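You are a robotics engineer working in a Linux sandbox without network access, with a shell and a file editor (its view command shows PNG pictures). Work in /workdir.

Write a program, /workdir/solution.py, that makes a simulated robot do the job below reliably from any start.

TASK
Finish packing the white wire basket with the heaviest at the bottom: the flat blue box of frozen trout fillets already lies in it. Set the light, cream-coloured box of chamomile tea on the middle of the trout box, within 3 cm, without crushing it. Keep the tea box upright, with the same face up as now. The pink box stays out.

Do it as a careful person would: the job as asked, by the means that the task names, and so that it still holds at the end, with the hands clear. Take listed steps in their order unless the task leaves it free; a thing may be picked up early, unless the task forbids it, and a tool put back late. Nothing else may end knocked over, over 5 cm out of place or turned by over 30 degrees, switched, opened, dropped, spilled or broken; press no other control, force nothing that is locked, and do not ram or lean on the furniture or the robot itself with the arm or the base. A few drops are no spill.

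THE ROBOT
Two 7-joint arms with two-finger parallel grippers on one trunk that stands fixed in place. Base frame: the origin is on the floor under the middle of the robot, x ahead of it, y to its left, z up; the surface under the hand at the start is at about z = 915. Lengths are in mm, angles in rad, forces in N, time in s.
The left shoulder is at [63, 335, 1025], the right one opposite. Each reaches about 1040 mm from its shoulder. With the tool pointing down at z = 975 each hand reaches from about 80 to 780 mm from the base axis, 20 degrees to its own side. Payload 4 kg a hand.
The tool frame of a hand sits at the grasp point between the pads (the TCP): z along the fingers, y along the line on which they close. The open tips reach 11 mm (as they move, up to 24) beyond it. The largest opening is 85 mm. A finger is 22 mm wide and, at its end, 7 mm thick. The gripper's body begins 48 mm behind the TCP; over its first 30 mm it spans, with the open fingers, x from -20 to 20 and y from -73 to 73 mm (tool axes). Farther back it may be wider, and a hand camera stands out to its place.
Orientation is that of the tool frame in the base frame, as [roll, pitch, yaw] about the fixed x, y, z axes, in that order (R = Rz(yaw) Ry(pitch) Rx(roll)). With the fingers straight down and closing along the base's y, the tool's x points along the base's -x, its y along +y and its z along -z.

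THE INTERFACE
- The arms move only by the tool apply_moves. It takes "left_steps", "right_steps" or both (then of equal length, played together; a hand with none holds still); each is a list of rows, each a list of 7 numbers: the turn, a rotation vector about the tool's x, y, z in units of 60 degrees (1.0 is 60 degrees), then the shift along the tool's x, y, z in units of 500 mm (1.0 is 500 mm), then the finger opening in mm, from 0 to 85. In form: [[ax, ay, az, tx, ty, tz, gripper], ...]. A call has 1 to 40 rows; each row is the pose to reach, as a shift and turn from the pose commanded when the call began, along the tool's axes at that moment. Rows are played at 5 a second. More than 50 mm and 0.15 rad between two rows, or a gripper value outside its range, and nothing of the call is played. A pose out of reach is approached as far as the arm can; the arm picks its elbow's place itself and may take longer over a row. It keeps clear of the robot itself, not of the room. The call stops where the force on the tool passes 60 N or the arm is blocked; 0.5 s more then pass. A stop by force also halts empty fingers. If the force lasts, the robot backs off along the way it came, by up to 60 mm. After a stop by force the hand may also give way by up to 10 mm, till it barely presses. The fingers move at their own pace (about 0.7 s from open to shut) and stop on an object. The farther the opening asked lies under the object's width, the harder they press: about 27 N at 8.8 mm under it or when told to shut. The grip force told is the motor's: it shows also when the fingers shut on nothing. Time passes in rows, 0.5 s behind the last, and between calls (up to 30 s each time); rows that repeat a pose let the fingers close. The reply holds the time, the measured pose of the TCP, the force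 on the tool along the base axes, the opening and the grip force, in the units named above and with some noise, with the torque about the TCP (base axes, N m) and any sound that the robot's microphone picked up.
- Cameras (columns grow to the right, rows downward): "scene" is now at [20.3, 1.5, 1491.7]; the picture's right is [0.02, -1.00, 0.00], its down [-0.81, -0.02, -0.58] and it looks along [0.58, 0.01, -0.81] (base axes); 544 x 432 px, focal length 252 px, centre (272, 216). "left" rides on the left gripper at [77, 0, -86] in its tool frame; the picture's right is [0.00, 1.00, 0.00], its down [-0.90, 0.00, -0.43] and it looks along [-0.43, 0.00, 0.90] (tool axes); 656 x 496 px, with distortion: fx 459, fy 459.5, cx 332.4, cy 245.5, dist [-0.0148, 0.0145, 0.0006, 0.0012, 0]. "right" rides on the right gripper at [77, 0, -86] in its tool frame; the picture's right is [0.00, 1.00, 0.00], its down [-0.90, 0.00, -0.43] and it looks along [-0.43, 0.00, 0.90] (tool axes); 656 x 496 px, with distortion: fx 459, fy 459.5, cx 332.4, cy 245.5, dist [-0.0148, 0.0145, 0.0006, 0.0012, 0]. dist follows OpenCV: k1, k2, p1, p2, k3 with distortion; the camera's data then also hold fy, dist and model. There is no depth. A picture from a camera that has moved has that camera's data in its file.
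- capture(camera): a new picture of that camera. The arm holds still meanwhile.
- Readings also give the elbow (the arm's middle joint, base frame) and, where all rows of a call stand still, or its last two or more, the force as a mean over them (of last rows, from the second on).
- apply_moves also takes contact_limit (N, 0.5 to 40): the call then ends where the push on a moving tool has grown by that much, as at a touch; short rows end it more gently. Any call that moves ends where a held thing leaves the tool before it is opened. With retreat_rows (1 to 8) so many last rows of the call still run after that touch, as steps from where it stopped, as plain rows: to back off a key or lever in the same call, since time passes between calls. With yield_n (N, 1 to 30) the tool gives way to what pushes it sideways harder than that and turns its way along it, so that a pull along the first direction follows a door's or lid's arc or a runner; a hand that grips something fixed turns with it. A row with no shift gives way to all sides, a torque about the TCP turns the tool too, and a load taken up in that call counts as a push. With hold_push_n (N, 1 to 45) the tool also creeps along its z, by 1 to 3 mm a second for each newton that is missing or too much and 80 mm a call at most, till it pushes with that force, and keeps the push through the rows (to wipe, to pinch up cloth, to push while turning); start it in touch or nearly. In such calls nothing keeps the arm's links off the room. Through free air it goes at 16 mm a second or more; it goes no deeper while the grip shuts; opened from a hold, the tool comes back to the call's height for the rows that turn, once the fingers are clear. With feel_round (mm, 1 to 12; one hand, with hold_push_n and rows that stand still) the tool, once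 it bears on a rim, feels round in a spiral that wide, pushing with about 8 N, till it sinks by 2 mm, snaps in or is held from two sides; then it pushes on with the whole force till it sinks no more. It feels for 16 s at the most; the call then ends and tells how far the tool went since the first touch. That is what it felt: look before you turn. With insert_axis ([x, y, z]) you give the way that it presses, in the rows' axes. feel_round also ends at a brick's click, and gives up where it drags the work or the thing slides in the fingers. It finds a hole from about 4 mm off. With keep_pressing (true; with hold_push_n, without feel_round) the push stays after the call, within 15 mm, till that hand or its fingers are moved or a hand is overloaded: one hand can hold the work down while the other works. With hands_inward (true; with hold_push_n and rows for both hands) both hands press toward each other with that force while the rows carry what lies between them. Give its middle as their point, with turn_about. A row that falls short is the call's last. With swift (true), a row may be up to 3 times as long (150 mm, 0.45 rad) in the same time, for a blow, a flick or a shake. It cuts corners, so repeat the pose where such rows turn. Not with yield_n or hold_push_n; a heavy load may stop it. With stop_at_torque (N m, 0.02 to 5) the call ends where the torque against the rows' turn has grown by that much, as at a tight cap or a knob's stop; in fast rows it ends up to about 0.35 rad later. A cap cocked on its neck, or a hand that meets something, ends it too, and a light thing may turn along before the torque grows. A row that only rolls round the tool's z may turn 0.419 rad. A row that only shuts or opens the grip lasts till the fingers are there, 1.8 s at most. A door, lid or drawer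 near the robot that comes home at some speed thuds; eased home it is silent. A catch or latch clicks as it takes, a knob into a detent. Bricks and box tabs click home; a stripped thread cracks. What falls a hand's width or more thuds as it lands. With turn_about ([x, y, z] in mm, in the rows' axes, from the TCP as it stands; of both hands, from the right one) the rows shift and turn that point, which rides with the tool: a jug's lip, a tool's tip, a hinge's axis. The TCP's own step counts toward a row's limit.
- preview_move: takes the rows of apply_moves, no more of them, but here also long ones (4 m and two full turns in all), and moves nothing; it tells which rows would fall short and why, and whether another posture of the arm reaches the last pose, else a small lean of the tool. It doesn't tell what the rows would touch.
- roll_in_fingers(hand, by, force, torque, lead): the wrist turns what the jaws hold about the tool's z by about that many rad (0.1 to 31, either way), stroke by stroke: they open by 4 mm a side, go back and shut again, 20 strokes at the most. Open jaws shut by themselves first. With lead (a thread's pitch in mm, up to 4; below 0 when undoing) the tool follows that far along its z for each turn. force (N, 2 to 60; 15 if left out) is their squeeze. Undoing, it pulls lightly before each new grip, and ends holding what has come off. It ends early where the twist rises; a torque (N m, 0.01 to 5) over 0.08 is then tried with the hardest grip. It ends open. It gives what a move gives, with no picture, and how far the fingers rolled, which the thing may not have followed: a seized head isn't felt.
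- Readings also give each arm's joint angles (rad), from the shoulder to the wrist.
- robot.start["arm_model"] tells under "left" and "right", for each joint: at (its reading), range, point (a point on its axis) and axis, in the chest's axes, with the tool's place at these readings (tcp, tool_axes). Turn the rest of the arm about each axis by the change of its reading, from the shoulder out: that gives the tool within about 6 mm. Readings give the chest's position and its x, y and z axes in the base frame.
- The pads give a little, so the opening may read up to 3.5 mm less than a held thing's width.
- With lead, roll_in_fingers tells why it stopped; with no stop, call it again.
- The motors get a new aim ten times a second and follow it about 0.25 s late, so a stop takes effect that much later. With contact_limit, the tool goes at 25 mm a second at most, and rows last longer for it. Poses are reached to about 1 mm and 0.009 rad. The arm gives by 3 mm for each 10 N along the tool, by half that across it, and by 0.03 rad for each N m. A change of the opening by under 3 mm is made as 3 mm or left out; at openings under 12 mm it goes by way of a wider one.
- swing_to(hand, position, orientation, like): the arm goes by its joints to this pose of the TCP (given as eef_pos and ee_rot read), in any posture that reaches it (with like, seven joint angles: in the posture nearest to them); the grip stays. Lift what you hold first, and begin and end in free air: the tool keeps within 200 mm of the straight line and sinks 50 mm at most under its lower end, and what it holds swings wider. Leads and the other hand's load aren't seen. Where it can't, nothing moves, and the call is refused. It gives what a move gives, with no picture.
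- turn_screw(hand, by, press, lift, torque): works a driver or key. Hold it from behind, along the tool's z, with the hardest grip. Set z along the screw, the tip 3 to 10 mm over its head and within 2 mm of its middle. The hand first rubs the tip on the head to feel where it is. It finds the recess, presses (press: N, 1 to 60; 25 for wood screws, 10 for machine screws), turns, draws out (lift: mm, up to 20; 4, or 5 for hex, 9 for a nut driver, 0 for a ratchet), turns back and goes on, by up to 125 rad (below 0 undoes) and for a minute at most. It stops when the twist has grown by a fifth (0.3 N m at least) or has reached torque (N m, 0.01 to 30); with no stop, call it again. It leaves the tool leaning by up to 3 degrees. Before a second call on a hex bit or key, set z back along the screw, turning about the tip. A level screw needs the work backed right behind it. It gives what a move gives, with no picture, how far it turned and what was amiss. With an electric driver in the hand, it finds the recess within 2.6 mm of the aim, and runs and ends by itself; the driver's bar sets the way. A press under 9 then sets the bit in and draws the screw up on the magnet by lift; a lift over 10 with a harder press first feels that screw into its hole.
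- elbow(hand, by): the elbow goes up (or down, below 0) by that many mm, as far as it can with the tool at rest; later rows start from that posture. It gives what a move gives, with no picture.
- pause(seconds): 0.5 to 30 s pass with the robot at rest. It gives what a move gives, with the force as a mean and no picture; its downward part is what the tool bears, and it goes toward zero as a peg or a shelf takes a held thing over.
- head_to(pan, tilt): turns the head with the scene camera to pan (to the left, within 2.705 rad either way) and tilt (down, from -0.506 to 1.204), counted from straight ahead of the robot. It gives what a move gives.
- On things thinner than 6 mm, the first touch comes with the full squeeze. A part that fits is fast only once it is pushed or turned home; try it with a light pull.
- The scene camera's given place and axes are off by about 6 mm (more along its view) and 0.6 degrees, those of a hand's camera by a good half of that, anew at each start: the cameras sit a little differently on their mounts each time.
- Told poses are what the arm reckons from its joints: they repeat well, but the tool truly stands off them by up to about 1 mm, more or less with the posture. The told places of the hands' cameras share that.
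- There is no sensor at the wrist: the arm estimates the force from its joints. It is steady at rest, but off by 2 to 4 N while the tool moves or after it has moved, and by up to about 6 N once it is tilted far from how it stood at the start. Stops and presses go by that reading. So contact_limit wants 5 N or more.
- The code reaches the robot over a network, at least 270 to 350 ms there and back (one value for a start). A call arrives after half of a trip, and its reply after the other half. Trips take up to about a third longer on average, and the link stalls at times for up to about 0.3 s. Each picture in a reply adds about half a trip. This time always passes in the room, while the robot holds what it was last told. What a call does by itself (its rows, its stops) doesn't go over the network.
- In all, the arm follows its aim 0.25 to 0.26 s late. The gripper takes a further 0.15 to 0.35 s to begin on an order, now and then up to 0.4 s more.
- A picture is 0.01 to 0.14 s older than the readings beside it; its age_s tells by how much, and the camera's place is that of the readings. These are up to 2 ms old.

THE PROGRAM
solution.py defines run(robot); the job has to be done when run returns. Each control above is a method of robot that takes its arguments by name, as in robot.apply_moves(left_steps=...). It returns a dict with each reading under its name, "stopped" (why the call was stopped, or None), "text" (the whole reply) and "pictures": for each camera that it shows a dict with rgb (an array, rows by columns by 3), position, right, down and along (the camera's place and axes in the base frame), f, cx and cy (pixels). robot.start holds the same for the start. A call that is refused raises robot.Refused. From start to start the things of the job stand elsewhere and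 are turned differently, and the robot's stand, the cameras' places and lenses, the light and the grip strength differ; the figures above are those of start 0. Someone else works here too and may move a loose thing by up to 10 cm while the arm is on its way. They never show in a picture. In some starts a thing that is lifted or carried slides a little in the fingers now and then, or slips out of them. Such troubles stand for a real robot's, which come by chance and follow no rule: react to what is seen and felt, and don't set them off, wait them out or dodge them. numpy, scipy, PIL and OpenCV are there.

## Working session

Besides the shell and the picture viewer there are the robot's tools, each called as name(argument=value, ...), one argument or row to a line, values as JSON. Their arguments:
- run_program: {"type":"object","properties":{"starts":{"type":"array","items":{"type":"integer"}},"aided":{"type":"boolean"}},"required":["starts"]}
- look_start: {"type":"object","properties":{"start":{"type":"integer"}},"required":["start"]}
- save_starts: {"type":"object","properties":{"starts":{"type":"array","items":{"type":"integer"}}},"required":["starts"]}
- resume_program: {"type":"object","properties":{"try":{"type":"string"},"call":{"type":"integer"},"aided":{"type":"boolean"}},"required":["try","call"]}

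Start 0 reads:
time_s: 0.0
left_eef_pos: [328.4, 184.3, 1194.5]
left_ee_rot: [3.141, 0.0, -3.14]
left_ft_force: [0.0, 0.0, 0.0]
left_ft_torque: [0.0, 0.0, 0.0]
left_grip_width: 85.1
left_grip_force: 0.1
left_joint angles: [0.574, -0.01, 0.079, 1.395, 0.002, 1.758, 2.646]
left_elbow: [60.0, 336.9, 1446.1]
right_eef_pos: [442.9, -123.3, 1117.9]
right_ee_rot: [3.141, 0.0, 3.141]
right_ft_force: [0.0, 0.0, 0.0]
right_ft_torque: [0.0, 0.0, 0.0]
right_grip_width: 85.1
right_grip_force: 0.1
right_joint angles: [0.14, 0.337, -0.529, 1.267, 0.168, 1.581, 2.499]
right_elbow: [195.0, -317.0, 1423.0]
chest position: [0.1, -0.2, 1024.8]
chest axes: [[1.0, 0.0, 0.0], [0.0, 1.0, 0.0], [0.0, 0.0, 1.0]]
head pan, tilt: [0.019, 0.946]
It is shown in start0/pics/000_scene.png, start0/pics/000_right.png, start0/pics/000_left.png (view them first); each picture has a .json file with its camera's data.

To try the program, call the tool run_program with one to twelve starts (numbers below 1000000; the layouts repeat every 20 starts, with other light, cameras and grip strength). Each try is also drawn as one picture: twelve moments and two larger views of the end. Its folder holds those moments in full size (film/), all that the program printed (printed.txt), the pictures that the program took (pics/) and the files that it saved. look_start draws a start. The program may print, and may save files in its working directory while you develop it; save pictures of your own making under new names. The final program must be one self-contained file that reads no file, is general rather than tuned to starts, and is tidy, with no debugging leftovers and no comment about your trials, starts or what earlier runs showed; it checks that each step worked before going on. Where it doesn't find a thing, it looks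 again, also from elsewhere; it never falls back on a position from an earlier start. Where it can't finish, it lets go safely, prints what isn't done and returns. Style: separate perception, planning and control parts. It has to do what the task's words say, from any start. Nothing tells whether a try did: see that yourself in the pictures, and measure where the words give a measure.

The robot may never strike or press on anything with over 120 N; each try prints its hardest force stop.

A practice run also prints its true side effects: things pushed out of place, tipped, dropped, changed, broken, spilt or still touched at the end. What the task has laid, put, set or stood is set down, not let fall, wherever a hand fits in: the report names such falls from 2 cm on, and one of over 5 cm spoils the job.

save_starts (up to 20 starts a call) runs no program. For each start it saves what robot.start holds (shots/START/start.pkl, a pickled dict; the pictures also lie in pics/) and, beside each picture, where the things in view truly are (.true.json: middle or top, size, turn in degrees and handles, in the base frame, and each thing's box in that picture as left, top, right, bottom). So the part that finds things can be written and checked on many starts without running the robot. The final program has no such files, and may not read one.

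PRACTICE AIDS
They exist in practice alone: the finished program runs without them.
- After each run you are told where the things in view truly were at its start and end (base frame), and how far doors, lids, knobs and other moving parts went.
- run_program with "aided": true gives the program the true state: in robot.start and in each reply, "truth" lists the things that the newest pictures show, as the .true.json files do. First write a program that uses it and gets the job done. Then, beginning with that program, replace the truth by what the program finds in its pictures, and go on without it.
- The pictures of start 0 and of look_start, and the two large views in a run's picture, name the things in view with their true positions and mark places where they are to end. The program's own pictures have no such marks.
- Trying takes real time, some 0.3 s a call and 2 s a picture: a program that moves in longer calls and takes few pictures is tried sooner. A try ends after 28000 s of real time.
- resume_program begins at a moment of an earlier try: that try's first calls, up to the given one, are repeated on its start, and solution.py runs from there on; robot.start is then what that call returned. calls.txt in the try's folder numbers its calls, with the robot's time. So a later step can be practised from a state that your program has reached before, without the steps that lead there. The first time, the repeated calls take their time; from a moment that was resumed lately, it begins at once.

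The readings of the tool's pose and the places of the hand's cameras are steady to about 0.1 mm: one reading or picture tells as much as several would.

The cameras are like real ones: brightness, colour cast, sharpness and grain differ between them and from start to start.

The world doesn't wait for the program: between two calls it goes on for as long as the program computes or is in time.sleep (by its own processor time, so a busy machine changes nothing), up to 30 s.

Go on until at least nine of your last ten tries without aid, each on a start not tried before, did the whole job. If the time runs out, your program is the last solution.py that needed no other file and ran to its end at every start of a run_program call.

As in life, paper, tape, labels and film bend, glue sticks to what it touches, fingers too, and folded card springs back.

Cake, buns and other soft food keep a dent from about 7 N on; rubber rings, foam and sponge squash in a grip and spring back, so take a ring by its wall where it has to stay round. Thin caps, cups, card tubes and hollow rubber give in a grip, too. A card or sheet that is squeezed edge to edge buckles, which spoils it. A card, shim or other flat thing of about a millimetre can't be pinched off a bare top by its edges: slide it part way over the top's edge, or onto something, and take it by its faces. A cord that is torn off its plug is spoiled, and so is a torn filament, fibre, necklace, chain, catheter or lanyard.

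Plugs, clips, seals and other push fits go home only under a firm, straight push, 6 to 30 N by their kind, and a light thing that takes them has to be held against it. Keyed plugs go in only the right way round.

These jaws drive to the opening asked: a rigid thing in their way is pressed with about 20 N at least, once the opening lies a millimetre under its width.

```bash
cd /workdir; ls -laR . | head -50; cat start0/pics/*.json; python3 -c "import cv2, scipy, numpy; print(cv2.__version__, scipy.__version__, numpy.__version__)"; nproc
```

```text
.:
total 16
drwxr-xr-x  4 agent agent 4096 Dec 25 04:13 .
drwxr-xr-x 22 root  root  4096 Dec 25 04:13 ..
drwxr-xr-x  2 agent agent 4096 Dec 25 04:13 pics
drwxr-xr-x  3 agent agent 4096 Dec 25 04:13 start0

./pics:
total 8
drwxr-xr-x 2 agent agent 4096 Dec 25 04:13 .
drwxr-xr-x 4 agent agent 4096 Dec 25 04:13 ..

./start0:
total 12
drwxr-xr-x 3 agent agent 4096 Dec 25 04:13 .
drwxr-xr-x 4 agent agent 4096 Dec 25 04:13 ..
drwxr-xr-x 2 agent agent 4096 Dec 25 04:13 pics

./start0/pics:
total 1336
drwxr-xr-x 2 agent agent   4096 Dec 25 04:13 .
drwxr-xr-x 3 agent agent   4096 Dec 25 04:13 ..
-rw-r--r-- 1 agent agent    266 Jan  1  1970 000_left.json
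-rw-r--r-- 1 agent agent 514961 Jan  1  1970 000_left.png
-rw-r--r-- 1 agent agent    274 Jan  1  1970 000_right.json
-rw-r--r-- 1 agent agent 461851 Jan  1  1970 000_right.png
-rw-r--r-- 1 agent agent    189 Jan  1  1970 000_scene.json
-rw-r--r-- 1 agent agent 368143 Jan  1  1970 000_scene.png
{"position": [251.3, 183.1, 1279.6], "right": [-0.0003, 1.0, 0.0], "down": [0.9022, 0.0002, 0.4312], "along": [0.4312, 0.0002, -0.9022], "f": 459.0, "cx": 332.4, "cy": 245.5, "fy": 459.5, "dist": [-0.0148, 0.0145, 0.0006, 0.0012, 0], "model": "radial", "age_s": 0.1}{"position": [365.7, -124.4, 1204.7], "right": [0.0008, 1.0, -0.0005], "down": [0.9025, -0.0005, 0.4306], "along": [0.4306, -0.0008, -0.9025], "f": 459.0, "cx": 332.4, "cy": 245.5, "fy": 459.5, "dist": [-0.0148, 0.0145, 0.0006, 0.0012, 0], "model": "radial", "age_s": 0.081}{"position": [20.3, 1.5, 1491.7], "right": [0.02, -0.9998, 0.0], "down": [-0.8109, -0.0163, -0.585], "along": [0.5849, 0.0117, -0.811], "f": 251.8, "cx": 272.0, "cy": 216.0, "age_s": 0.096}4.12.0 1.16.1 2.3.5
2
```

View /workdir/start0/pics/000_scene.png

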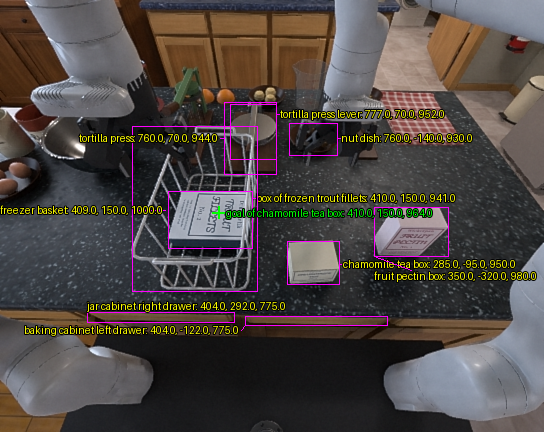

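View /workdir/start0/pics/000_right.png

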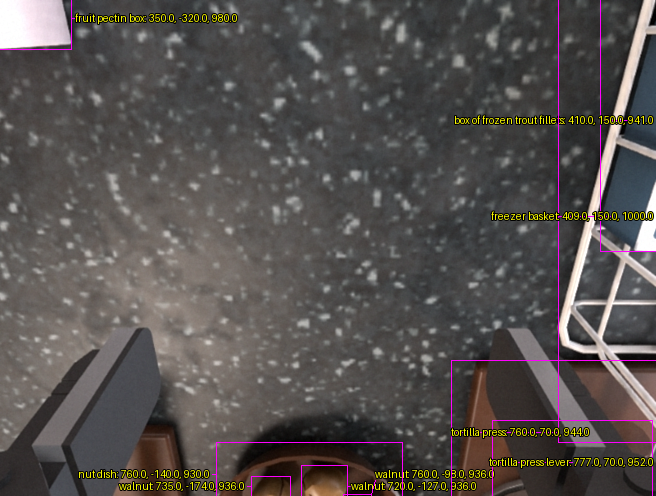

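View /workdir/start0/pics/000_left.png

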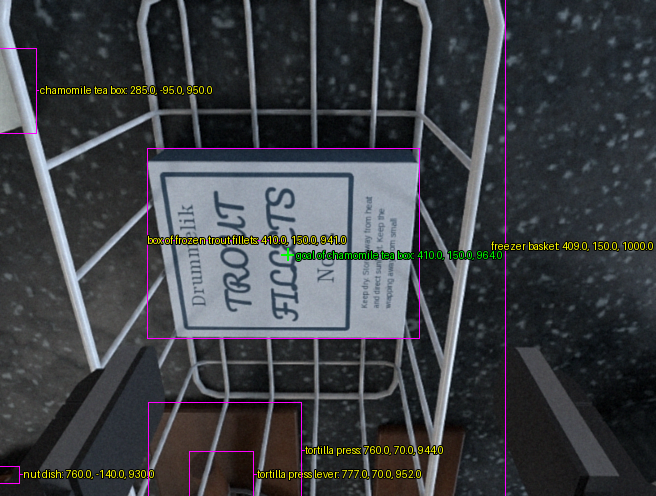

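save_starts(
  starts=[0,1,2,3,4,5,6,7,8,9,10,11,12,13,14,15,16,17,18,19],
)

```text
shots/0: start.pkl, pics/000_scene.true.json, pics/000_right.true.json, pics/000_left.true.json
shots/1: start.pkl, pics/000_scene.true.json, pics/000_right.true.json, pics/000_left.true.json
shots/2: start.pkl, pics/000_scene.true.json, pics/000_right.true.json, pics/000_left.true.json
shots/3: start.pkl, pics/000_scene.true.json, pics/000_right.true.json, pics/000_left.true.json
shots/4: start.pkl, pics/000_scene.true.json, pics/000_right.true.json, pics/000_left.true.json
shots/5: start.pkl, pics/000_scene.true.json, pics/000_right.true.json, pics/000_left.true.json
shots/6: start.pkl, pics/000_scene.true.json, pics/000_right.true.json, pics/000_left.true.json
shots/7: start.pkl, pics/000_scene.true.json, pics/000_right.true.json, pics/000_left.true.json
shots/8: start.pkl, pics/000_scene.true.json, pics/000_right.true.json, pics/000_left.true.json
shots/9: start.pkl, pics/000_scene.true.json, pics/000_right.true.json, pics/000_left.true.json
shots/10: start.pkl, pics/000_scene.true.json, pics/000_right.true.json, pics/000_left.true.json
shots/11: start.pkl, pics/000_scene.true.json, pics/000_right.true.json, pics/000_left.true.json
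shots/12: start.pkl, pics/000_scene.true.json, pics/000_right.true.json, pics/000_left.true.json
shots/13: start.pkl, pics/000_scene.true.json, pics/000_right.true.json, pics/000_left.true.json
shots/14: start.pkl, pics/000_scene.true.json, pics/000_right.true.json, pics/000_left.true.json
shots/15: start.pkl, pics/000_scene.true.json, pics/000_right.true.json, pics/000_left.true.json
shots/16: start.pkl, pics/000_scene.true.json, pics/000_right.true.json, pics/000_left.true.json
shots/17: start.pkl, pics/000_scene.true.json, pics/000_right.true.json, pics/000_left.true.json
shots/18: start.pkl, pics/000_scene.true.json, pics/000_right.true.json, pics/000_left.true.json
shots/19: start.pkl, pics/000_scene.true.json, pics/000_right.true.json, pics/000_left.true.json
```

```bash
cd /workdir; ls shots/0 shots/0/pics; cat shots/0/pics/000_scene.true.json; echo; python3 -c "
import pickle
s=pickle.load(open('shots/0/start.pkl','rb'))
for k,v in s.items():
    if k=='pictures':
        for c,p in v.items(): print(c,{a:(b if a!='rgb' else b.shape) for a,b in p.items()})
    else: print(k,repr(v))
"
```

```text
shots/0:
pics
start.pkl

shots/0/pics:
000_left.json
000_left.png
000_left.true.json
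000_right.json
000_right.png
000_right.true.json
000_scene.json
000_scene.png
000_scene.true.json
{"time_s": 0.0, "things": [{"name": "chamomile tea box", "centre": [285.0, -95.0, 950.0], "size": [100.0, 70.0, 70.0], "yaw": -85.0, "tilt": 0, "foot_top_z": [915.0, 985.0], "box": [287, 241, 339, 284]}, {"name": "box of frozen trout fillets", "centre": [410.0, 150.0, 941.0], "size": [150.0, 190.0, 40.0], "yaw": 180.0, "tilt": 0, "foot_top_z": [921.0, 961.0], "box": [168, 191, 252, 248]}, {"name": "freezer basket", "centre": [409.0, 150.0, 1000.0], "size": [206.0, 392.0, 170.0], "yaw": 90.0, "tilt": 0, "foot_top_z": [915.0, 1085.0], "box": [132, 126, 257, 291]}, {"name": "fruit pectin box", "centre": [350.0, -320.0, 980.0], "size": [100.0, 52.0, 130.0], "yaw": 90.0, "tilt": 0, "foot_top_z": [915.0, 1045.0], "box": [374, 207, 448, 256]}, {"name": "walnut", "centre": [720.0, -127.0, 936.0], "size": [34.0, 39.0, 30.0], "yaw": 162.0, "tilt": 0, "foot_top_z": [921.0, 951.0]}, {"name": "baking cabinet left drawer", "centre": [404.0, -122.0, 775.0], "handles": [[211.0, -122.0, 726.0]], "moves": "slides", "axis": [-1.0, 0.0, 0.0], "now": 0.0, "shut_open": [0.0, 424.0], "box": [245, 316, 387, 325]}, {"name": "walnut", "centre": [735.0, -174.0, 936.0], "size": [34.0, 39.0, 30.0], "yaw": -126.0, "tilt": 0, "foot_top_z": [921.0, 951.0]}, {"name": "walnut", "centre": [760.0, -98.0, 936.0], "size": [34.0, 39.0, 30.0], "yaw": 90.0, "tilt": 0, "foot_top_z": [921.0, 951.0]}, {"name": "nut dish", "centre": [760.0, -140.0, 930.0], "size": [170.0, 162.0, 31.0], "yaw": 90.0, "tilt": 0, "foot_top_z": [915.0, 946.0], "box": [289, 123, 337, 155]}, {"name": "tortilla press lever", "centre": [777.0, 70.0, 952.0], "handles": [[635.0, 70.0, 978.0]], "moves": "turns", "axis": [0.0, 1.0, 0.0], "pivot": [902.0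, 70.0, 961.0], "now": -0.0, "shut_open": [0.0, 112.0], "box": [230, 104, 276, 159]}, {"name": "tortilla press", "centre": [760.0, 70.0, 944.0], "size": [160.0, 320.0, 58.0], "yaw": -90.0, "tilt": 0, "foot_top_z": [915.0, 973.0], "box": [224, 102, 276, 174]}, {"name": "jar cabinet right drawer", "centre": [404.0, 292.0, 775.0], "handles": [[211.0, 292.0, 726.0]], "moves": "slides", "axis": [-1.0, 0.0, 0.0], "now": 0.0, "shut_open": [0.0, 424.0], "box": [87, 312, 234, 322]}]}
stopped None
text 'time_s: 0.0\nleft_eef_pos: [328.4, 184.3, 1194.5]\nleft_ee_rot: [3.141, 0.0, -3.14]\nleft_ft_force: [0.0, 0.0, 0.0]\nleft_ft_torque: [0.0, 0.0, 0.0]\nleft_grip_width: 85.1\nleft_grip_force: 0.1\nleft_joint angles: [0.574, -0.01, 0.079, 1.395, 0.002, 1.758, 2.646]\nleft_elbow: [60.0, 336.9, 1446.1]\nright_eef_pos: [442.9, -123.3, 1117.9]\nright_ee_rot: [3.141, 0.0, 3.141]\nright_ft_force: [0.0, 0.0, 0.0]\nright_ft_torque: [0.0, 0.0, 0.0]\nright_grip_width: 85.1\nright_grip_force: 0.1\nright_joint angles: [0.14, 0.337, -0.529, 1.267, 0.168, 1.581, 2.499]\nright_elbow: [195.0, -317.0, 1423.0]\nchest position: [0.1, -0.2, 1024.8]\nchest axes: [[1.0, 0.0, 0.0], [0.0, 1.0, 0.0], [0.0, 0.0, 1.0]]\nhead pan, tilt: [0.019, 0.946]'
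time_s 0.0
left_eef_pos [328.4, 184.3, 1194.5]
left_ee_rot [3.141, 0.0, -3.14]
left_ft_force [0.0, 0.0, 0.0]
left_ft_torque [0.0, 0.0, 0.0]
left_grip_width 85.1
left_grip_force 0.1
left_joint angles [0.574, -0.01, 0.079, 1.395, 0.002, 1.758, 2.646]
left_elbow [60.0, 336.9, 1446.1]
right_eef_pos [442.9, -123.3, 1117.9]
right_ee_rot [3.141, 0.0, 3.141]
right_ft_force [0.0, 0.0, 0.0]
right_ft_torque [0.0, 0.0, 0.0]
right_grip_width 85.1
right_grip_force 0.1
right_joint angles [0.14, 0.337, -0.529, 1.267, 0.168, 1.581, 2.499]
right_elbow [195.0, -317.0, 1423.0]
chest position [0.1, -0.2, 1024.8]
chest axes [[1.0, 0.0, 0.0], [0.0, 1.0, 0.0], [0.0, 0.0, 1.0]]
head pan, tilt [0.019, 0.946]
scene {'position': array([  20.3,    1.5, 1491.7]), 'right': array([ 0.02  , -0.9998,  0.    ]), 'down': array([-0.8109, -0.0163, -0.585 ]), 'along': array([ 0.5849,  0.0117, -0.811 ]), 'f': 251.8, 'cx': 272.0, 'cy': 216.0, 'age_s': 0.096, 'rgb': (432, 544, 3)}
right {'position': array([ 365.7, -124.4, 1204.7]), 'right': array([ 8.e-04,  1.e+00, -5.e-04]), 'down': array([ 9.025e-01, -5.000e-04,  4.306e-01]), 'along': array([ 4.306e-01, -8.000e-04, -9.025e-01]), 'f': 459.0, 'cx': 332.4, 'cy': 245.5, 'fy': 459.5, 'dist': array([-0.0148,  0.0145,  0.0006,  0.0012,  0.    ]), 'model': 'radial', 'age_s': 0.081, 'rgb': (496, 656, 3)}
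left {'position': array([ 251.3,  183.1, 1279.6]), 'right': array([-3.e-04,  1.e+00,  0.e+00]), 'down': array([9.022e-01, 2.000e-04, 4.312e-01]), 'along': array([ 4.312e-01,  2.000e-04, -9.022e-01]), 'f': 459.0, 'cx': 332.4, 'cy': 245.5, 'fy': 459.5, 'dist': array([-0.0148,  0.0145,  0.0006,  0.0012,  0.    ]), 'model': 'radial', 'age_s': 0.1, 'rgb': (496, 656, 3)}
arm_model {'left': {'at': [0.57386, -0.0103, 0.07889, 1.39399, 0.00122, 1.75772, 2.64557], 'range': [[-3.05433, 3.05433], [-2.19911, 2.19911], [-3.05433, 3.05433], [0.03491, 2.53073], [-3.05433, 3.05433], [-2.04204, 2.04204], [-3.05433, 3.05433]], 'point': [[60.0, 330.0, -128.4], [62.9, 334.5, 0.0], [64.6, 341.0, 210.4], [59.7, 336.6, 420.7], [236.9, 233.7, 459.5], [328.4, 184.1, 479.2], [328.4, 184.0, 311.7]], 'axis': [[0.0, 0.0, -1.0], [0.5429, 0.8398, 0.0], [-0.0086, 0.0056, 0.9999], [0.4751, 0.8799, -0.0008], [0.8647, -0.4667, 0.1859], [0.4749, 0.8801, 0.0004], [0.0004, 0.0003, -1.0]], 'slides': [False, False, False, False, False, False, False], 'tcp': [328.5, 184.1, 169.7], 'tool_axes': [[-1.0, -0.0012, -0.0004], [-0.0012, 1.0, 0.0003], [0.0004, 0.0003, -1.0]]}, 'right': {'at': [0.14032, 0.33615, -0.52918, 1.26693, 0.16738, 1.58179, 2.49861], 'range': [[-3.05433, 3.05433], [-2.19911, 2.19911], [-3.05433, 3.05433], [0.03491, 2.53073], [-3.05433, 3.05433], [-2.04204, 2.04204], [-3.05433, 3.05433]], 'point': [[60.0, -330.0, -128.4], [60.8, -335.3, 0.0], [130.3, -331.9, 198.6], [195.3, -317.2, 398.3], [358.3, -187.2, 401.6], [442.9, -123.6, 402.7], [442.8, -123.4, 235.3]], 'axis': [[0.0, 0.0, 1.0], [-0.1399, 0.9902, 0.0], [-0.3265, -0.0461, -0.9441], [-0.5927, 0.788, 0.1665], [-0.8002, -0.5996, -0.0108], [-0.5996, 0.8003, -0.0001], [0.0001, 0.0001, 1.0]], 'slides': [False, False, False, False, False, False, False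], 'tcp': [442.8, -123.5, 93.2], 'tool_axes': [[-1.0, -0.0001, 0.0001], [-0.0001, 1.0, -0.0001], [-0.0001, -0.0001, -1.0]]}}
```

```bash
cd /workdir; cat > tools_tab.py <<'E'
import json,pickle,sys
import numpy as np
from PIL import Image
ids=[int(a) for a in sys.argv[1:]] or range(20)
for i in ids:
    s=pickle.load(open(f'shots/{i}/start.pkl','rb'))
    t=json.load(open(f'shots/{i}/pics/000_scene.true.json'))['things']
    print('==',i,'L',s['left_eef_pos'],s['left_ee_rot'],'R',s['right_eef_pos'],s['right_ee_rot'],s['head pan, tilt'],s['chest position'],s['pictures']['scene']['position'],s['pictures']['scene']['f'])
    for x in t:
        if 'size' in x and x['name']!='walnut': print('   ',x['name'],x['centre'],x['size'],x['yaw'],x['foot_top_z'])
E
python3 tools_tab.py
python3 -c "
import pickle,numpy as np
from PIL import Image
for k in range(0,20,6):
    ims=[pickle.load(open(f'shots/{i}/start.pkl','rb'))['pictures']['scene']['rgb'] for i in range(k,min(20,k+6))]
    while len(ims)<6: ims.append(ims[0]*0)
    Image.fromarray(np.vstack([np.hstack(ims[:3]),np.hstack(ims[3:])])).save(f'/tmp/m{k}.png')
"
```

```text
== 0 L [328.4, 184.3, 1194.5] [3.141, 0.0, -3.14] R [442.9, -123.3, 1117.9] [3.141, 0.0, 3.141] [0.019, 0.946] [0.1, -0.2, 1024.8] [  20.3    1.5 1491.7] 251.8
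    chamomile tea box [285.0, -95.0, 950.0] [100.0, 70.0, 70.0] -85.0 [915.0, 985.0]
    box of frozen trout fillets [410.0, 150.0, 941.0] [150.0, 190.0, 40.0] 180.0 [921.0, 961.0]
    freezer basket [409.0, 150.0, 1000.0] [206.0, 392.0, 170.0] 90.0 [915.0, 1085.0]
    fruit pectin box [350.0, -320.0, 980.0] [100.0, 52.0, 130.0] 90.0 [915.0, 1045.0]
    nut dish [760.0, -140.0, 930.0] [170.0, 162.0, 31.0] 90.0 [915.0, 946.0]
    tortilla press [760.0, 70.0, 944.0] [160.0, 320.0, 58.0] -90.0 [915.0, 973.0]
== 1 L [394.5, 235.4, 1161.2] [3.141, -0.002, 3.142] R [362.6, -100.2, 1196.1] [-3.142, 0.0, 3.142] [-0.195, 1.201] [0.0, -0.0, 1025.1] [ 9.0000e-01 -1.1300e+01  1.4745e+03] 227.8
    chamomile tea box [253.0, -102.0, 950.0] [100.0, 70.0, 70.0] 41.0 [915.0, 985.0]
    box of frozen trout fillets [410.0, 150.0, 941.0] [150.0, 190.0, 40.0] 180.0 [921.0, 961.0]
    freezer basket [409.0, 150.0, 1000.0] [206.0, 392.0, 170.0] 90.0 [915.0, 1085.0]
    fruit pectin box [350.0, -320.0, 980.0] [100.0, 52.0, 130.0] 90.0 [915.0, 1045.0]
    steel mixing bowl [650.0, 520.0, 977.0] [260.0, 256.0, 125.0] -90.0 [915.0, 1040.0]
== 2 L [345.7, 147.9, 1200.5] [-3.14, 0.005, 3.14] R [406.0, -215.4, 1118.2] [3.142, 0.0, -3.14] [-0.056, 0.939] [-0.0, -0.0, 1024.9] [  20.6   -4.3 1492.2] 268.5
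    chamomile tea box [409.0, -183.0, 950.0] [100.0, 70.0, 70.0] -138.0 [915.0, 985.0]
    box of frozen trout fillets [460.0, 150.0, 941.0] [150.0, 190.0, 40.0] -180.0 [921.0, 961.0]
    fruit pectin box [400.0, -320.0, 980.0] [100.0, 52.0, 130.0] 90.0 [915.0, 1045.0]
    freezer basket [458.0, 151.0, 1000.0] [206.0, 392.0, 170.0] 90.0 [915.0, 1085.0]
== 3 L [443.7, 120.9, 1118.1] [3.142, 0.0, -3.14] R [410.3, -207.5, 1166.0] [3.141, 0.002, -3.14] [-0.012, 1.061] [-0.1, 0.1, 1024.8] [ 1.2600e+01 -8.0000e-01  1.4834e+03] 269.9
    chamomile tea box [238.0, -146.0, 950.0] [100.0, 70.0, 70.0] -148.0 [915.0, 985.0]
    box of frozen trout fillets [410.0, 100.0, 941.0] [150.0, 190.0, 40.0] -180.0 [921.0, 961.0]
    freezer basket [409.0, 101.0, 1000.0] [206.0, 392.0, 170.0] 90.0 [915.0, 1085.0]
    fruit pectin box [350.0, -370.0, 980.0] [100.0, 52.0, 130.0] 90.0 [915.0, 1045.0]
    tortilla press [760.0, 20.0, 944.0] [160.0, 320.0, 58.0] -90.0 [915.0, 973.0]
    citrus press [780.0, 230.0, 1001.0] [92.0, 300.0, 173.0] -90.0 [915.0, 1088.0]
    nut dish [760.0, -190.0, 930.0] [170.0, 162.0, 31.0] 90.0 [915.0, 946.0]
    steel mixing bowl [650.0, 470.0, 977.0] [260.0, 256.0, 125.0] -90.0 [915.0, 1040.0]
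== 4 L [363.9, 95.6, 1192.1] [3.141, 0.0, -3.141] R [342.3, -155.2, 1184.7] [-3.141, 0.0, -3.14] [-0.11, 0.981] [-0.1, -0.1, 1024.7] [  17.7   -8.1 1489. ] 215.3
    chamomile tea box [326.0, -133.0, 950.0] [100.0, 70.0, 70.0] -71.0 [915.0, 985.0]
    box of frozen trout fillets [410.0, 100.0, 941.0] [150.0, 190.0, 40.0] -180.0 [921.0, 961.0]
    freezer basket [409.0, 101.0, 1000.0] [206.0, 392.0, 170.0] 90.0 [915.0, 1085.0]
    fruit pectin box [350.0, -370.0, 980.0] [100.0, 52.0, 130.0] 90.0 [915.0, 1045.0]
== 5 L [330.0, 180.1, 1193.5] [3.141, -0.002, 3.141] R [367.6, -79.6, 1158.6] [-3.142, 0.0, 3.141] [0.194, 0.932] [-0.1, -0.2, 1024.6] [  19.8   14.8 1492.7] 278.3
    chamomile tea box [307.0, -81.0, 950.0] [100.0, 70.0, 70.0] 82.0 [915.0, 985.0]
    box of frozen trout fillets [460.0, 200.0, 941.0] [150.0, 190.0, 40.0] 180.0 [921.0, 961.0]
    freezer basket [459.0, 200.0, 1000.0] [206.0, 392.0, 170.0] 90.0 [915.0, 1085.0]
    fruit pectin box [400.0, -270.0, 980.0] [100.0, 52.0, 130.0] 90.0 [915.0, 1045.0]
== 6 L [353.7, 127.6, 1160.3] [3.142, 0.0, 3.142] R [418.7, -188.3, 1118.5] [3.14, 0.0, -3.14] [0.04, 0.859] [0.1, 0.1, 1024.9] [  25.5    3.3 1498.5] 260.1
    chamomile tea box [432.0, -177.0, 950.0] [100.0, 70.0, 70.0] 27.0 [915.0, 985.0]
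    box of frozen trout fillets [460.0, 100.0, 941.0] [150.0, 190.0, 40.0] 180.0 [921.0, 961.0]
    freezer basket [459.0, 100.0, 1000.0] [206.0, 392.0, 170.0] 90.0 [915.0, 1085.0]
    fruit pectin box [400.0, -370.0, 980.0] [100.0, 52.0, 130.0] 90.0 [915.0, 1045.0]
    nut dish [810.0, -190.0, 930.0] [170.0, 162.0, 31.0] 90.0 [915.0, 946.0]
== 7 L [399.1, 228.4, 1174.3] [-3.141, -0.002, 3.142] R [355.2, -124.2, 1197.0] [3.142, 0.0, 3.142] [-0.012, 1.075] [0.1, 0.2, 1024.8] [ 1.1600e+01 -8.0000e-01  1.4824e+03] 214.2
    chamomile tea box [298.0, -85.0, 950.0] [100.0, 70.0, 70.0] 27.0 [915.0, 985.0]
    box of frozen trout fillets [410.0, 200.0, 941.0] [150.0, 190.0, 40.0] 180.0 [921.0, 961.0]
    freezer basket [409.0, 200.0, 1000.0] [206.0, 392.0, 170.0] 90.0 [915.0, 1085.0]
    fruit pectin box [350.0, -270.0, 980.0] [100.0, 52.0, 130.0] 90.0 [915.0, 1045.0]
== 8 L [322.8, 193.5, 1221.3] [3.142, 0.0, -3.142] R [349.0, -141.9, 1202.0] [3.141, 0.0, -3.142] [0.091, 1.026] [-0.2, 0.0, 1024.8] [  14.7    6.4 1485.7] 265.4
    chamomile tea box [344.0, -134.0, 950.0] [100.0, 70.0, 70.0] 5.0 [915.0, 985.0]
    box of frozen trout fillets [410.0, 200.0, 941.0] [150.0, 190.0, 40.0] 180.0 [921.0, 961.0]
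    fruit pectin box [350.0, -270.0, 980.0] [100.0, 52.0, 130.0] 90.0 [915.0, 1045.0]
    freezer basket [409.0, 200.0, 1000.0] [206.0, 392.0, 170.0] 90.0 [915.0, 1085.0]
== 9 L [428.5, 167.0, 1117.6] [3.14, -0.002, -3.141] R [343.7, -153.0, 1202.2] [-3.142, 0.0, 3.142] [-0.141, 1.035] [0.1, 0.1, 1024.9] [  13.7  -10.  1485.2] 238.3
    chamomile tea box [339.0, -98.0, 950.0] [100.0, 70.0, 70.0] -138.0 [915.0, 985.0]
    box of frozen trout fillets [410.0, 150.0, 941.0] [150.0, 190.0, 40.0] 180.0 [921.0, 961.0]
    freezer basket [409.0, 150.0, 1000.0] [206.0, 392.0, 170.0] 90.0 [915.0, 1085.0]
    fruit pectin box [350.0, -320.0, 980.0] [100.0, 52.0, 130.0] 90.0 [915.0, 1045.0]
    tortilla press [760.0, 70.0, 944.0] [160.0, 320.0, 58.0] -90.0 [915.0, 973.0]
    citrus press [780.0, 280.0, 1001.0] [92.0, 300.0, 173.0] -90.0 [915.0, 1088.0]
    steel mixing bowl [650.0, 520.0, 977.0] [260.0, 256.0, 125.0] -90.0 [915.0, 1040.0]
== 10 L [349.3, 140.1, 1205.2] [-3.141, 0.0, -3.141] R [335.4, -170.8, 1185.2] [3.141, 0.0, -3.142] [-0.019, 0.749] [-0.2, -0.1, 1024.7] [  31.2   -1.6 1507.8] 204.6
    chamomile tea box [355.0, -147.0, 950.0] [100.0, 70.0, 70.0] -99.0 [915.0, 985.0]
    box of frozen trout fillets [460.0, 100.0, 941.0] [150.0, 190.0, 40.0] 180.0 [921.0, 961.0]
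    freezer basket [459.0, 100.0, 1000.0] [206.0, 392.0, 170.0] 90.0 [915.0, 1085.0]
    fruit pectin box [400.0, -370.0, 980.0] [100.0, 52.0, 130.0] 90.0 [915.0, 1045.0]
== 11 L [420.9, 344.1, 1139.1] [-3.141, 0.0, 3.141] R [457.1, -50.4, 1151.6] [-3.142, 0.0, 3.142] [0.059, 1.031] [-0.1, -0.1, 1024.8] [  14.5    4.2 1485.3] 211.9
    chamomile tea box [369.0, 15.0, 950.0] [100.0, 70.0, 70.0] 165.0 [915.0, 985.0]
    box of frozen trout fillets [410.0, 200.0, 941.0] [150.0, 190.0, 40.0] 180.0 [921.0, 961.0]
    freezer basket [409.0, 200.0, 1000.0] [206.0, 392.0, 170.0] 90.0 [915.0, 1085.0]
    fruit pectin box [350.0, -270.0, 980.0] [100.0, 52.0, 130.0] 90.0 [915.0, 1045.0]
    steel mixing bowl [650.0, 570.0, 977.0] [260.0, 256.0, 125.0] -90.0 [915.0, 1040.0]
    nut dish [760.0, -90.0, 930.0] [170.0, 162.0, 31.0] 90.0 [915.0, 946.0]
    tortilla press [760.0, 120.0, 944.0] [160.0, 320.0, 58.0] -90.0 [915.0, 973.0]
== 12 L [440.5, 132.3, 1118.2] [-3.141, 0.0, -3.14] R [416.9, -194.1, 1118.4] [3.14, 0.002, 3.142] [-0.098, 0.792] [-0.0, 0.0, 1024.9] [  28.7   -8.3 1504.1] 279.4
    chamomile tea box [441.0, -128.0, 950.0] [100.0, 70.0, 70.0] -140.0 [915.0, 985.0]
    box of frozen trout fillets [460.0, 100.0, 941.0] [150.0, 190.0, 40.0] -180.0 [921.0, 961.0]
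    freezer basket [459.0, 101.0, 1000.0] [206.0, 392.0, 170.0] 90.0 [915.0, 1085.0]
    fruit pectin box [400.0, -370.0, 980.0] [100.0, 52.0, 130.0] 90.0 [915.0, 1045.0]
    nut dish [810.0, -190.0, 930.0] [170.0, 162.0, 31.0] 90.0 [915.0, 946.0]
    tortilla press [810.0, 20.0, 944.0] [160.0, 320.0, 58.0] -90.0 [915.0, 973.0]
    steel mixing bowl [700.0, 470.0, 977.0] [260.0, 256.0, 125.0] -90.0 [915.0, 1040.0]
== 13 L [288.4, 242.5, 1246.9] [3.142, 0.0, -3.138] R [369.6, -68.5, 1167.0] [3.136, 0.002, -3.136] [0.417, 1.037] [-0.1, 0.0, 1024.8] [   8.2   28.5 1485. ] 216.8
    chamomile tea box [389.0, -23.0, 950.0] [100.0, 70.0, 70.0] -27.0 [915.0, 985.0]
    box of frozen trout fillets [460.0, 200.0, 941.0] [150.0, 190.0, 40.0] -180.0 [921.0, 961.0]
    fruit pectin box [400.0, -270.0, 980.0] [100.0, 52.0, 130.0] 90.0 [915.0, 1045.0]
    freezer basket [458.0, 201.0, 1000.0] [206.0, 392.0, 170.0] 90.0 [915.0, 1085.0]
== 14 L [384.9, 252.0, 1179.4] [-3.142, 0.0, -3.141] R [366.7, -84.9, 1162.1] [3.141, 0.0, -3.141] [0.248, 0.908] [0.1, -0.1, 1024.8] [  20.3   19.2 1494.6] 238.8
    chamomile tea box [328.0, -54.0, 950.0] [100.0, 70.0, 70.0] 1.0 [915.0, 985.0]
    box of frozen trout fillets [410.0, 150.0, 941.0] [150.0, 190.0, 40.0] 180.0 [921.0, 961.0]
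    freezer basket [409.0, 150.0, 1000.0] [206.0, 392.0, 170.0] 90.0 [915.0, 1085.0]
    fruit pectin box [350.0, -320.0, 980.0] [100.0, 52.0, 130.0] 90.0 [915.0, 1045.0]
    steel mixing bowl [650.0, 520.0, 977.0] [260.0, 256.0, 125.0] -90.0 [915.0, 1040.0]
== 15 L [340.4, 158.9, 1214.5] [-3.14, 0.0, 3.14] R [333.7, -173.6, 1180.5] [3.138, 0.001, 3.136] [-0.07, 1.07] [-0.0, -0.1, 1024.8] [  11.7   -4.7 1482.7] 256.7
    chamomile tea box [260.0, -129.0, 950.0] [100.0, 70.0, 70.0] -108.0 [915.0, 985.0]
    box of frozen trout fillets [410.0, 100.0, 941.0] [150.0, 190.0, 40.0] 180.0 [921.0, 961.0]
    freezer basket [409.0, 100.0, 1000.0] [206.0, 392.0, 170.0] 90.0 [915.0, 1085.0]
    fruit pectin box [350.0, -370.0, 980.0] [100.0, 52.0, 130.0] 90.0 [915.0, 1045.0]
== 16 L [294.2, 234.3, 1233.6] [-3.141, -0.002, -3.141] R [455.4, -65.0, 1118.9] [3.14, 0.002, 3.14] [0.339, 0.955] [-0.2, -0.0, 1024.9] [  15.5   25.3 1491.1] 244.8
    chamomile tea box [254.0, -64.0, 950.0] [100.0, 70.0, 70.0] 95.0 [915.0, 985.0]
    box of frozen trout fillets [410.0, 200.0, 941.0] [150.0, 190.0, 40.0] 180.0 [921.0, 961.0]
    fruit pectin box [350.0, -270.0, 980.0] [100.0, 52.0, 130.0] 90.0 [915.0, 1045.0]
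    freezer basket [409.0, 200.0, 1000.0] [206.0, 392.0, 170.0] 90.0 [915.0, 1085.0]
    nut dish [760.0, -90.0, 930.0] [170.0, 162.0, 31.0] 90.0 [915.0, 946.0]
    tortilla press [760.0, 120.0, 944.0] [160.0, 320.0, 58.0] -90.0 [915.0, 973.0]
    lever nutcracker [800.0, -250.0, 952.0] [90.0, 260.0, 74.0] -90.0 [915.0, 989.0]
== 17 L [350.1, 137.7, 1191.0] [-3.142, 0.0, -3.141] R [347.5, -143.6, 1203.8] [-3.141, 0.0, -3.14] [0.082, 1.091] [0.1, -0.1, 1024.7] [  10.1    5.4 1481.3] 269.6
    chamomile tea box [317.0, -84.0, 950.0] [100.0, 70.0, 70.0] 130.0 [915.0, 985.0]
    box of frozen trout fillets [410.0, 100.0, 941.0] [150.0, 190.0, 40.0] 180.0 [921.0, 961.0]
    freezer basket [409.0, 100.0, 1000.0] [206.0, 392.0, 170.0] 90.0 [915.0, 1085.0]
    fruit pectin box [350.0, -370.0, 980.0] [100.0, 52.0, 130.0] 90.0 [915.0, 1045.0]
== 18 L [413.7, 201.2, 1118.4] [3.142, 0.002, -3.14] R [367.4, -80.9, 1145.5] [3.14, 0.002, -3.14] [0.03, 1.021] [-0.1, 0.0, 1024.7] [  15.4    2.1 1486.1] 259.1
    chamomile tea box [325.0, -80.0, 950.0] [100.0, 70.0, 70.0] 84.0 [915.0, 985.0]
    box of frozen trout fillets [410.0, 150.0, 941.0] [150.0, 190.0, 40.0] -180.0 [921.0, 961.0]
    freezer basket [408.0, 151.0, 1000.0] [206.0, 392.0, 170.0] 90.0 [915.0, 1085.0]
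    fruit pectin box [350.0, -320.0, 980.0] [100.0, 52.0, 130.0] 90.0 [915.0, 1045.0]
    steel mixing bowl [650.0, 520.0, 977.0] [260.0, 256.0, 125.0] -90.0 [915.0, 1040.0]
    tortilla press [760.0, 70.0, 944.0] [160.0, 320.0, 58.0] -90.0 [915.0, 973.0]
    citrus press [780.0, 280.0, 1001.0] [92.0, 300.0, 173.0] -90.0 [915.0, 1088.0]
== 19 L [405.3, 217.4, 1118.0] [-3.141, 0.0, 3.142] R [365.3, -89.8, 1204.3] [-3.141, 0.0, -3.141] [0.108, 0.929] [0.0, -0.0, 1024.8] [  21.     8.4 1493. ] 256.6
    chamomile tea box [344.0, -99.0, 950.0] [100.0, 70.0, 70.0] -70.0 [915.0, 985.0]
    box of frozen trout fillets [460.0, 200.0, 941.0] [150.0, 190.0, 40.0] 180.0 [921.0, 961.0]
    freezer basket [459.0, 200.0, 1000.0] [206.0, 392.0, 170.0] 90.0 [915.0, 1085.0]
    fruit pectin box [400.0, -270.0, 980.0] [100.0, 52.0, 130.0] 90.0 [915.0, 1045.0]
```

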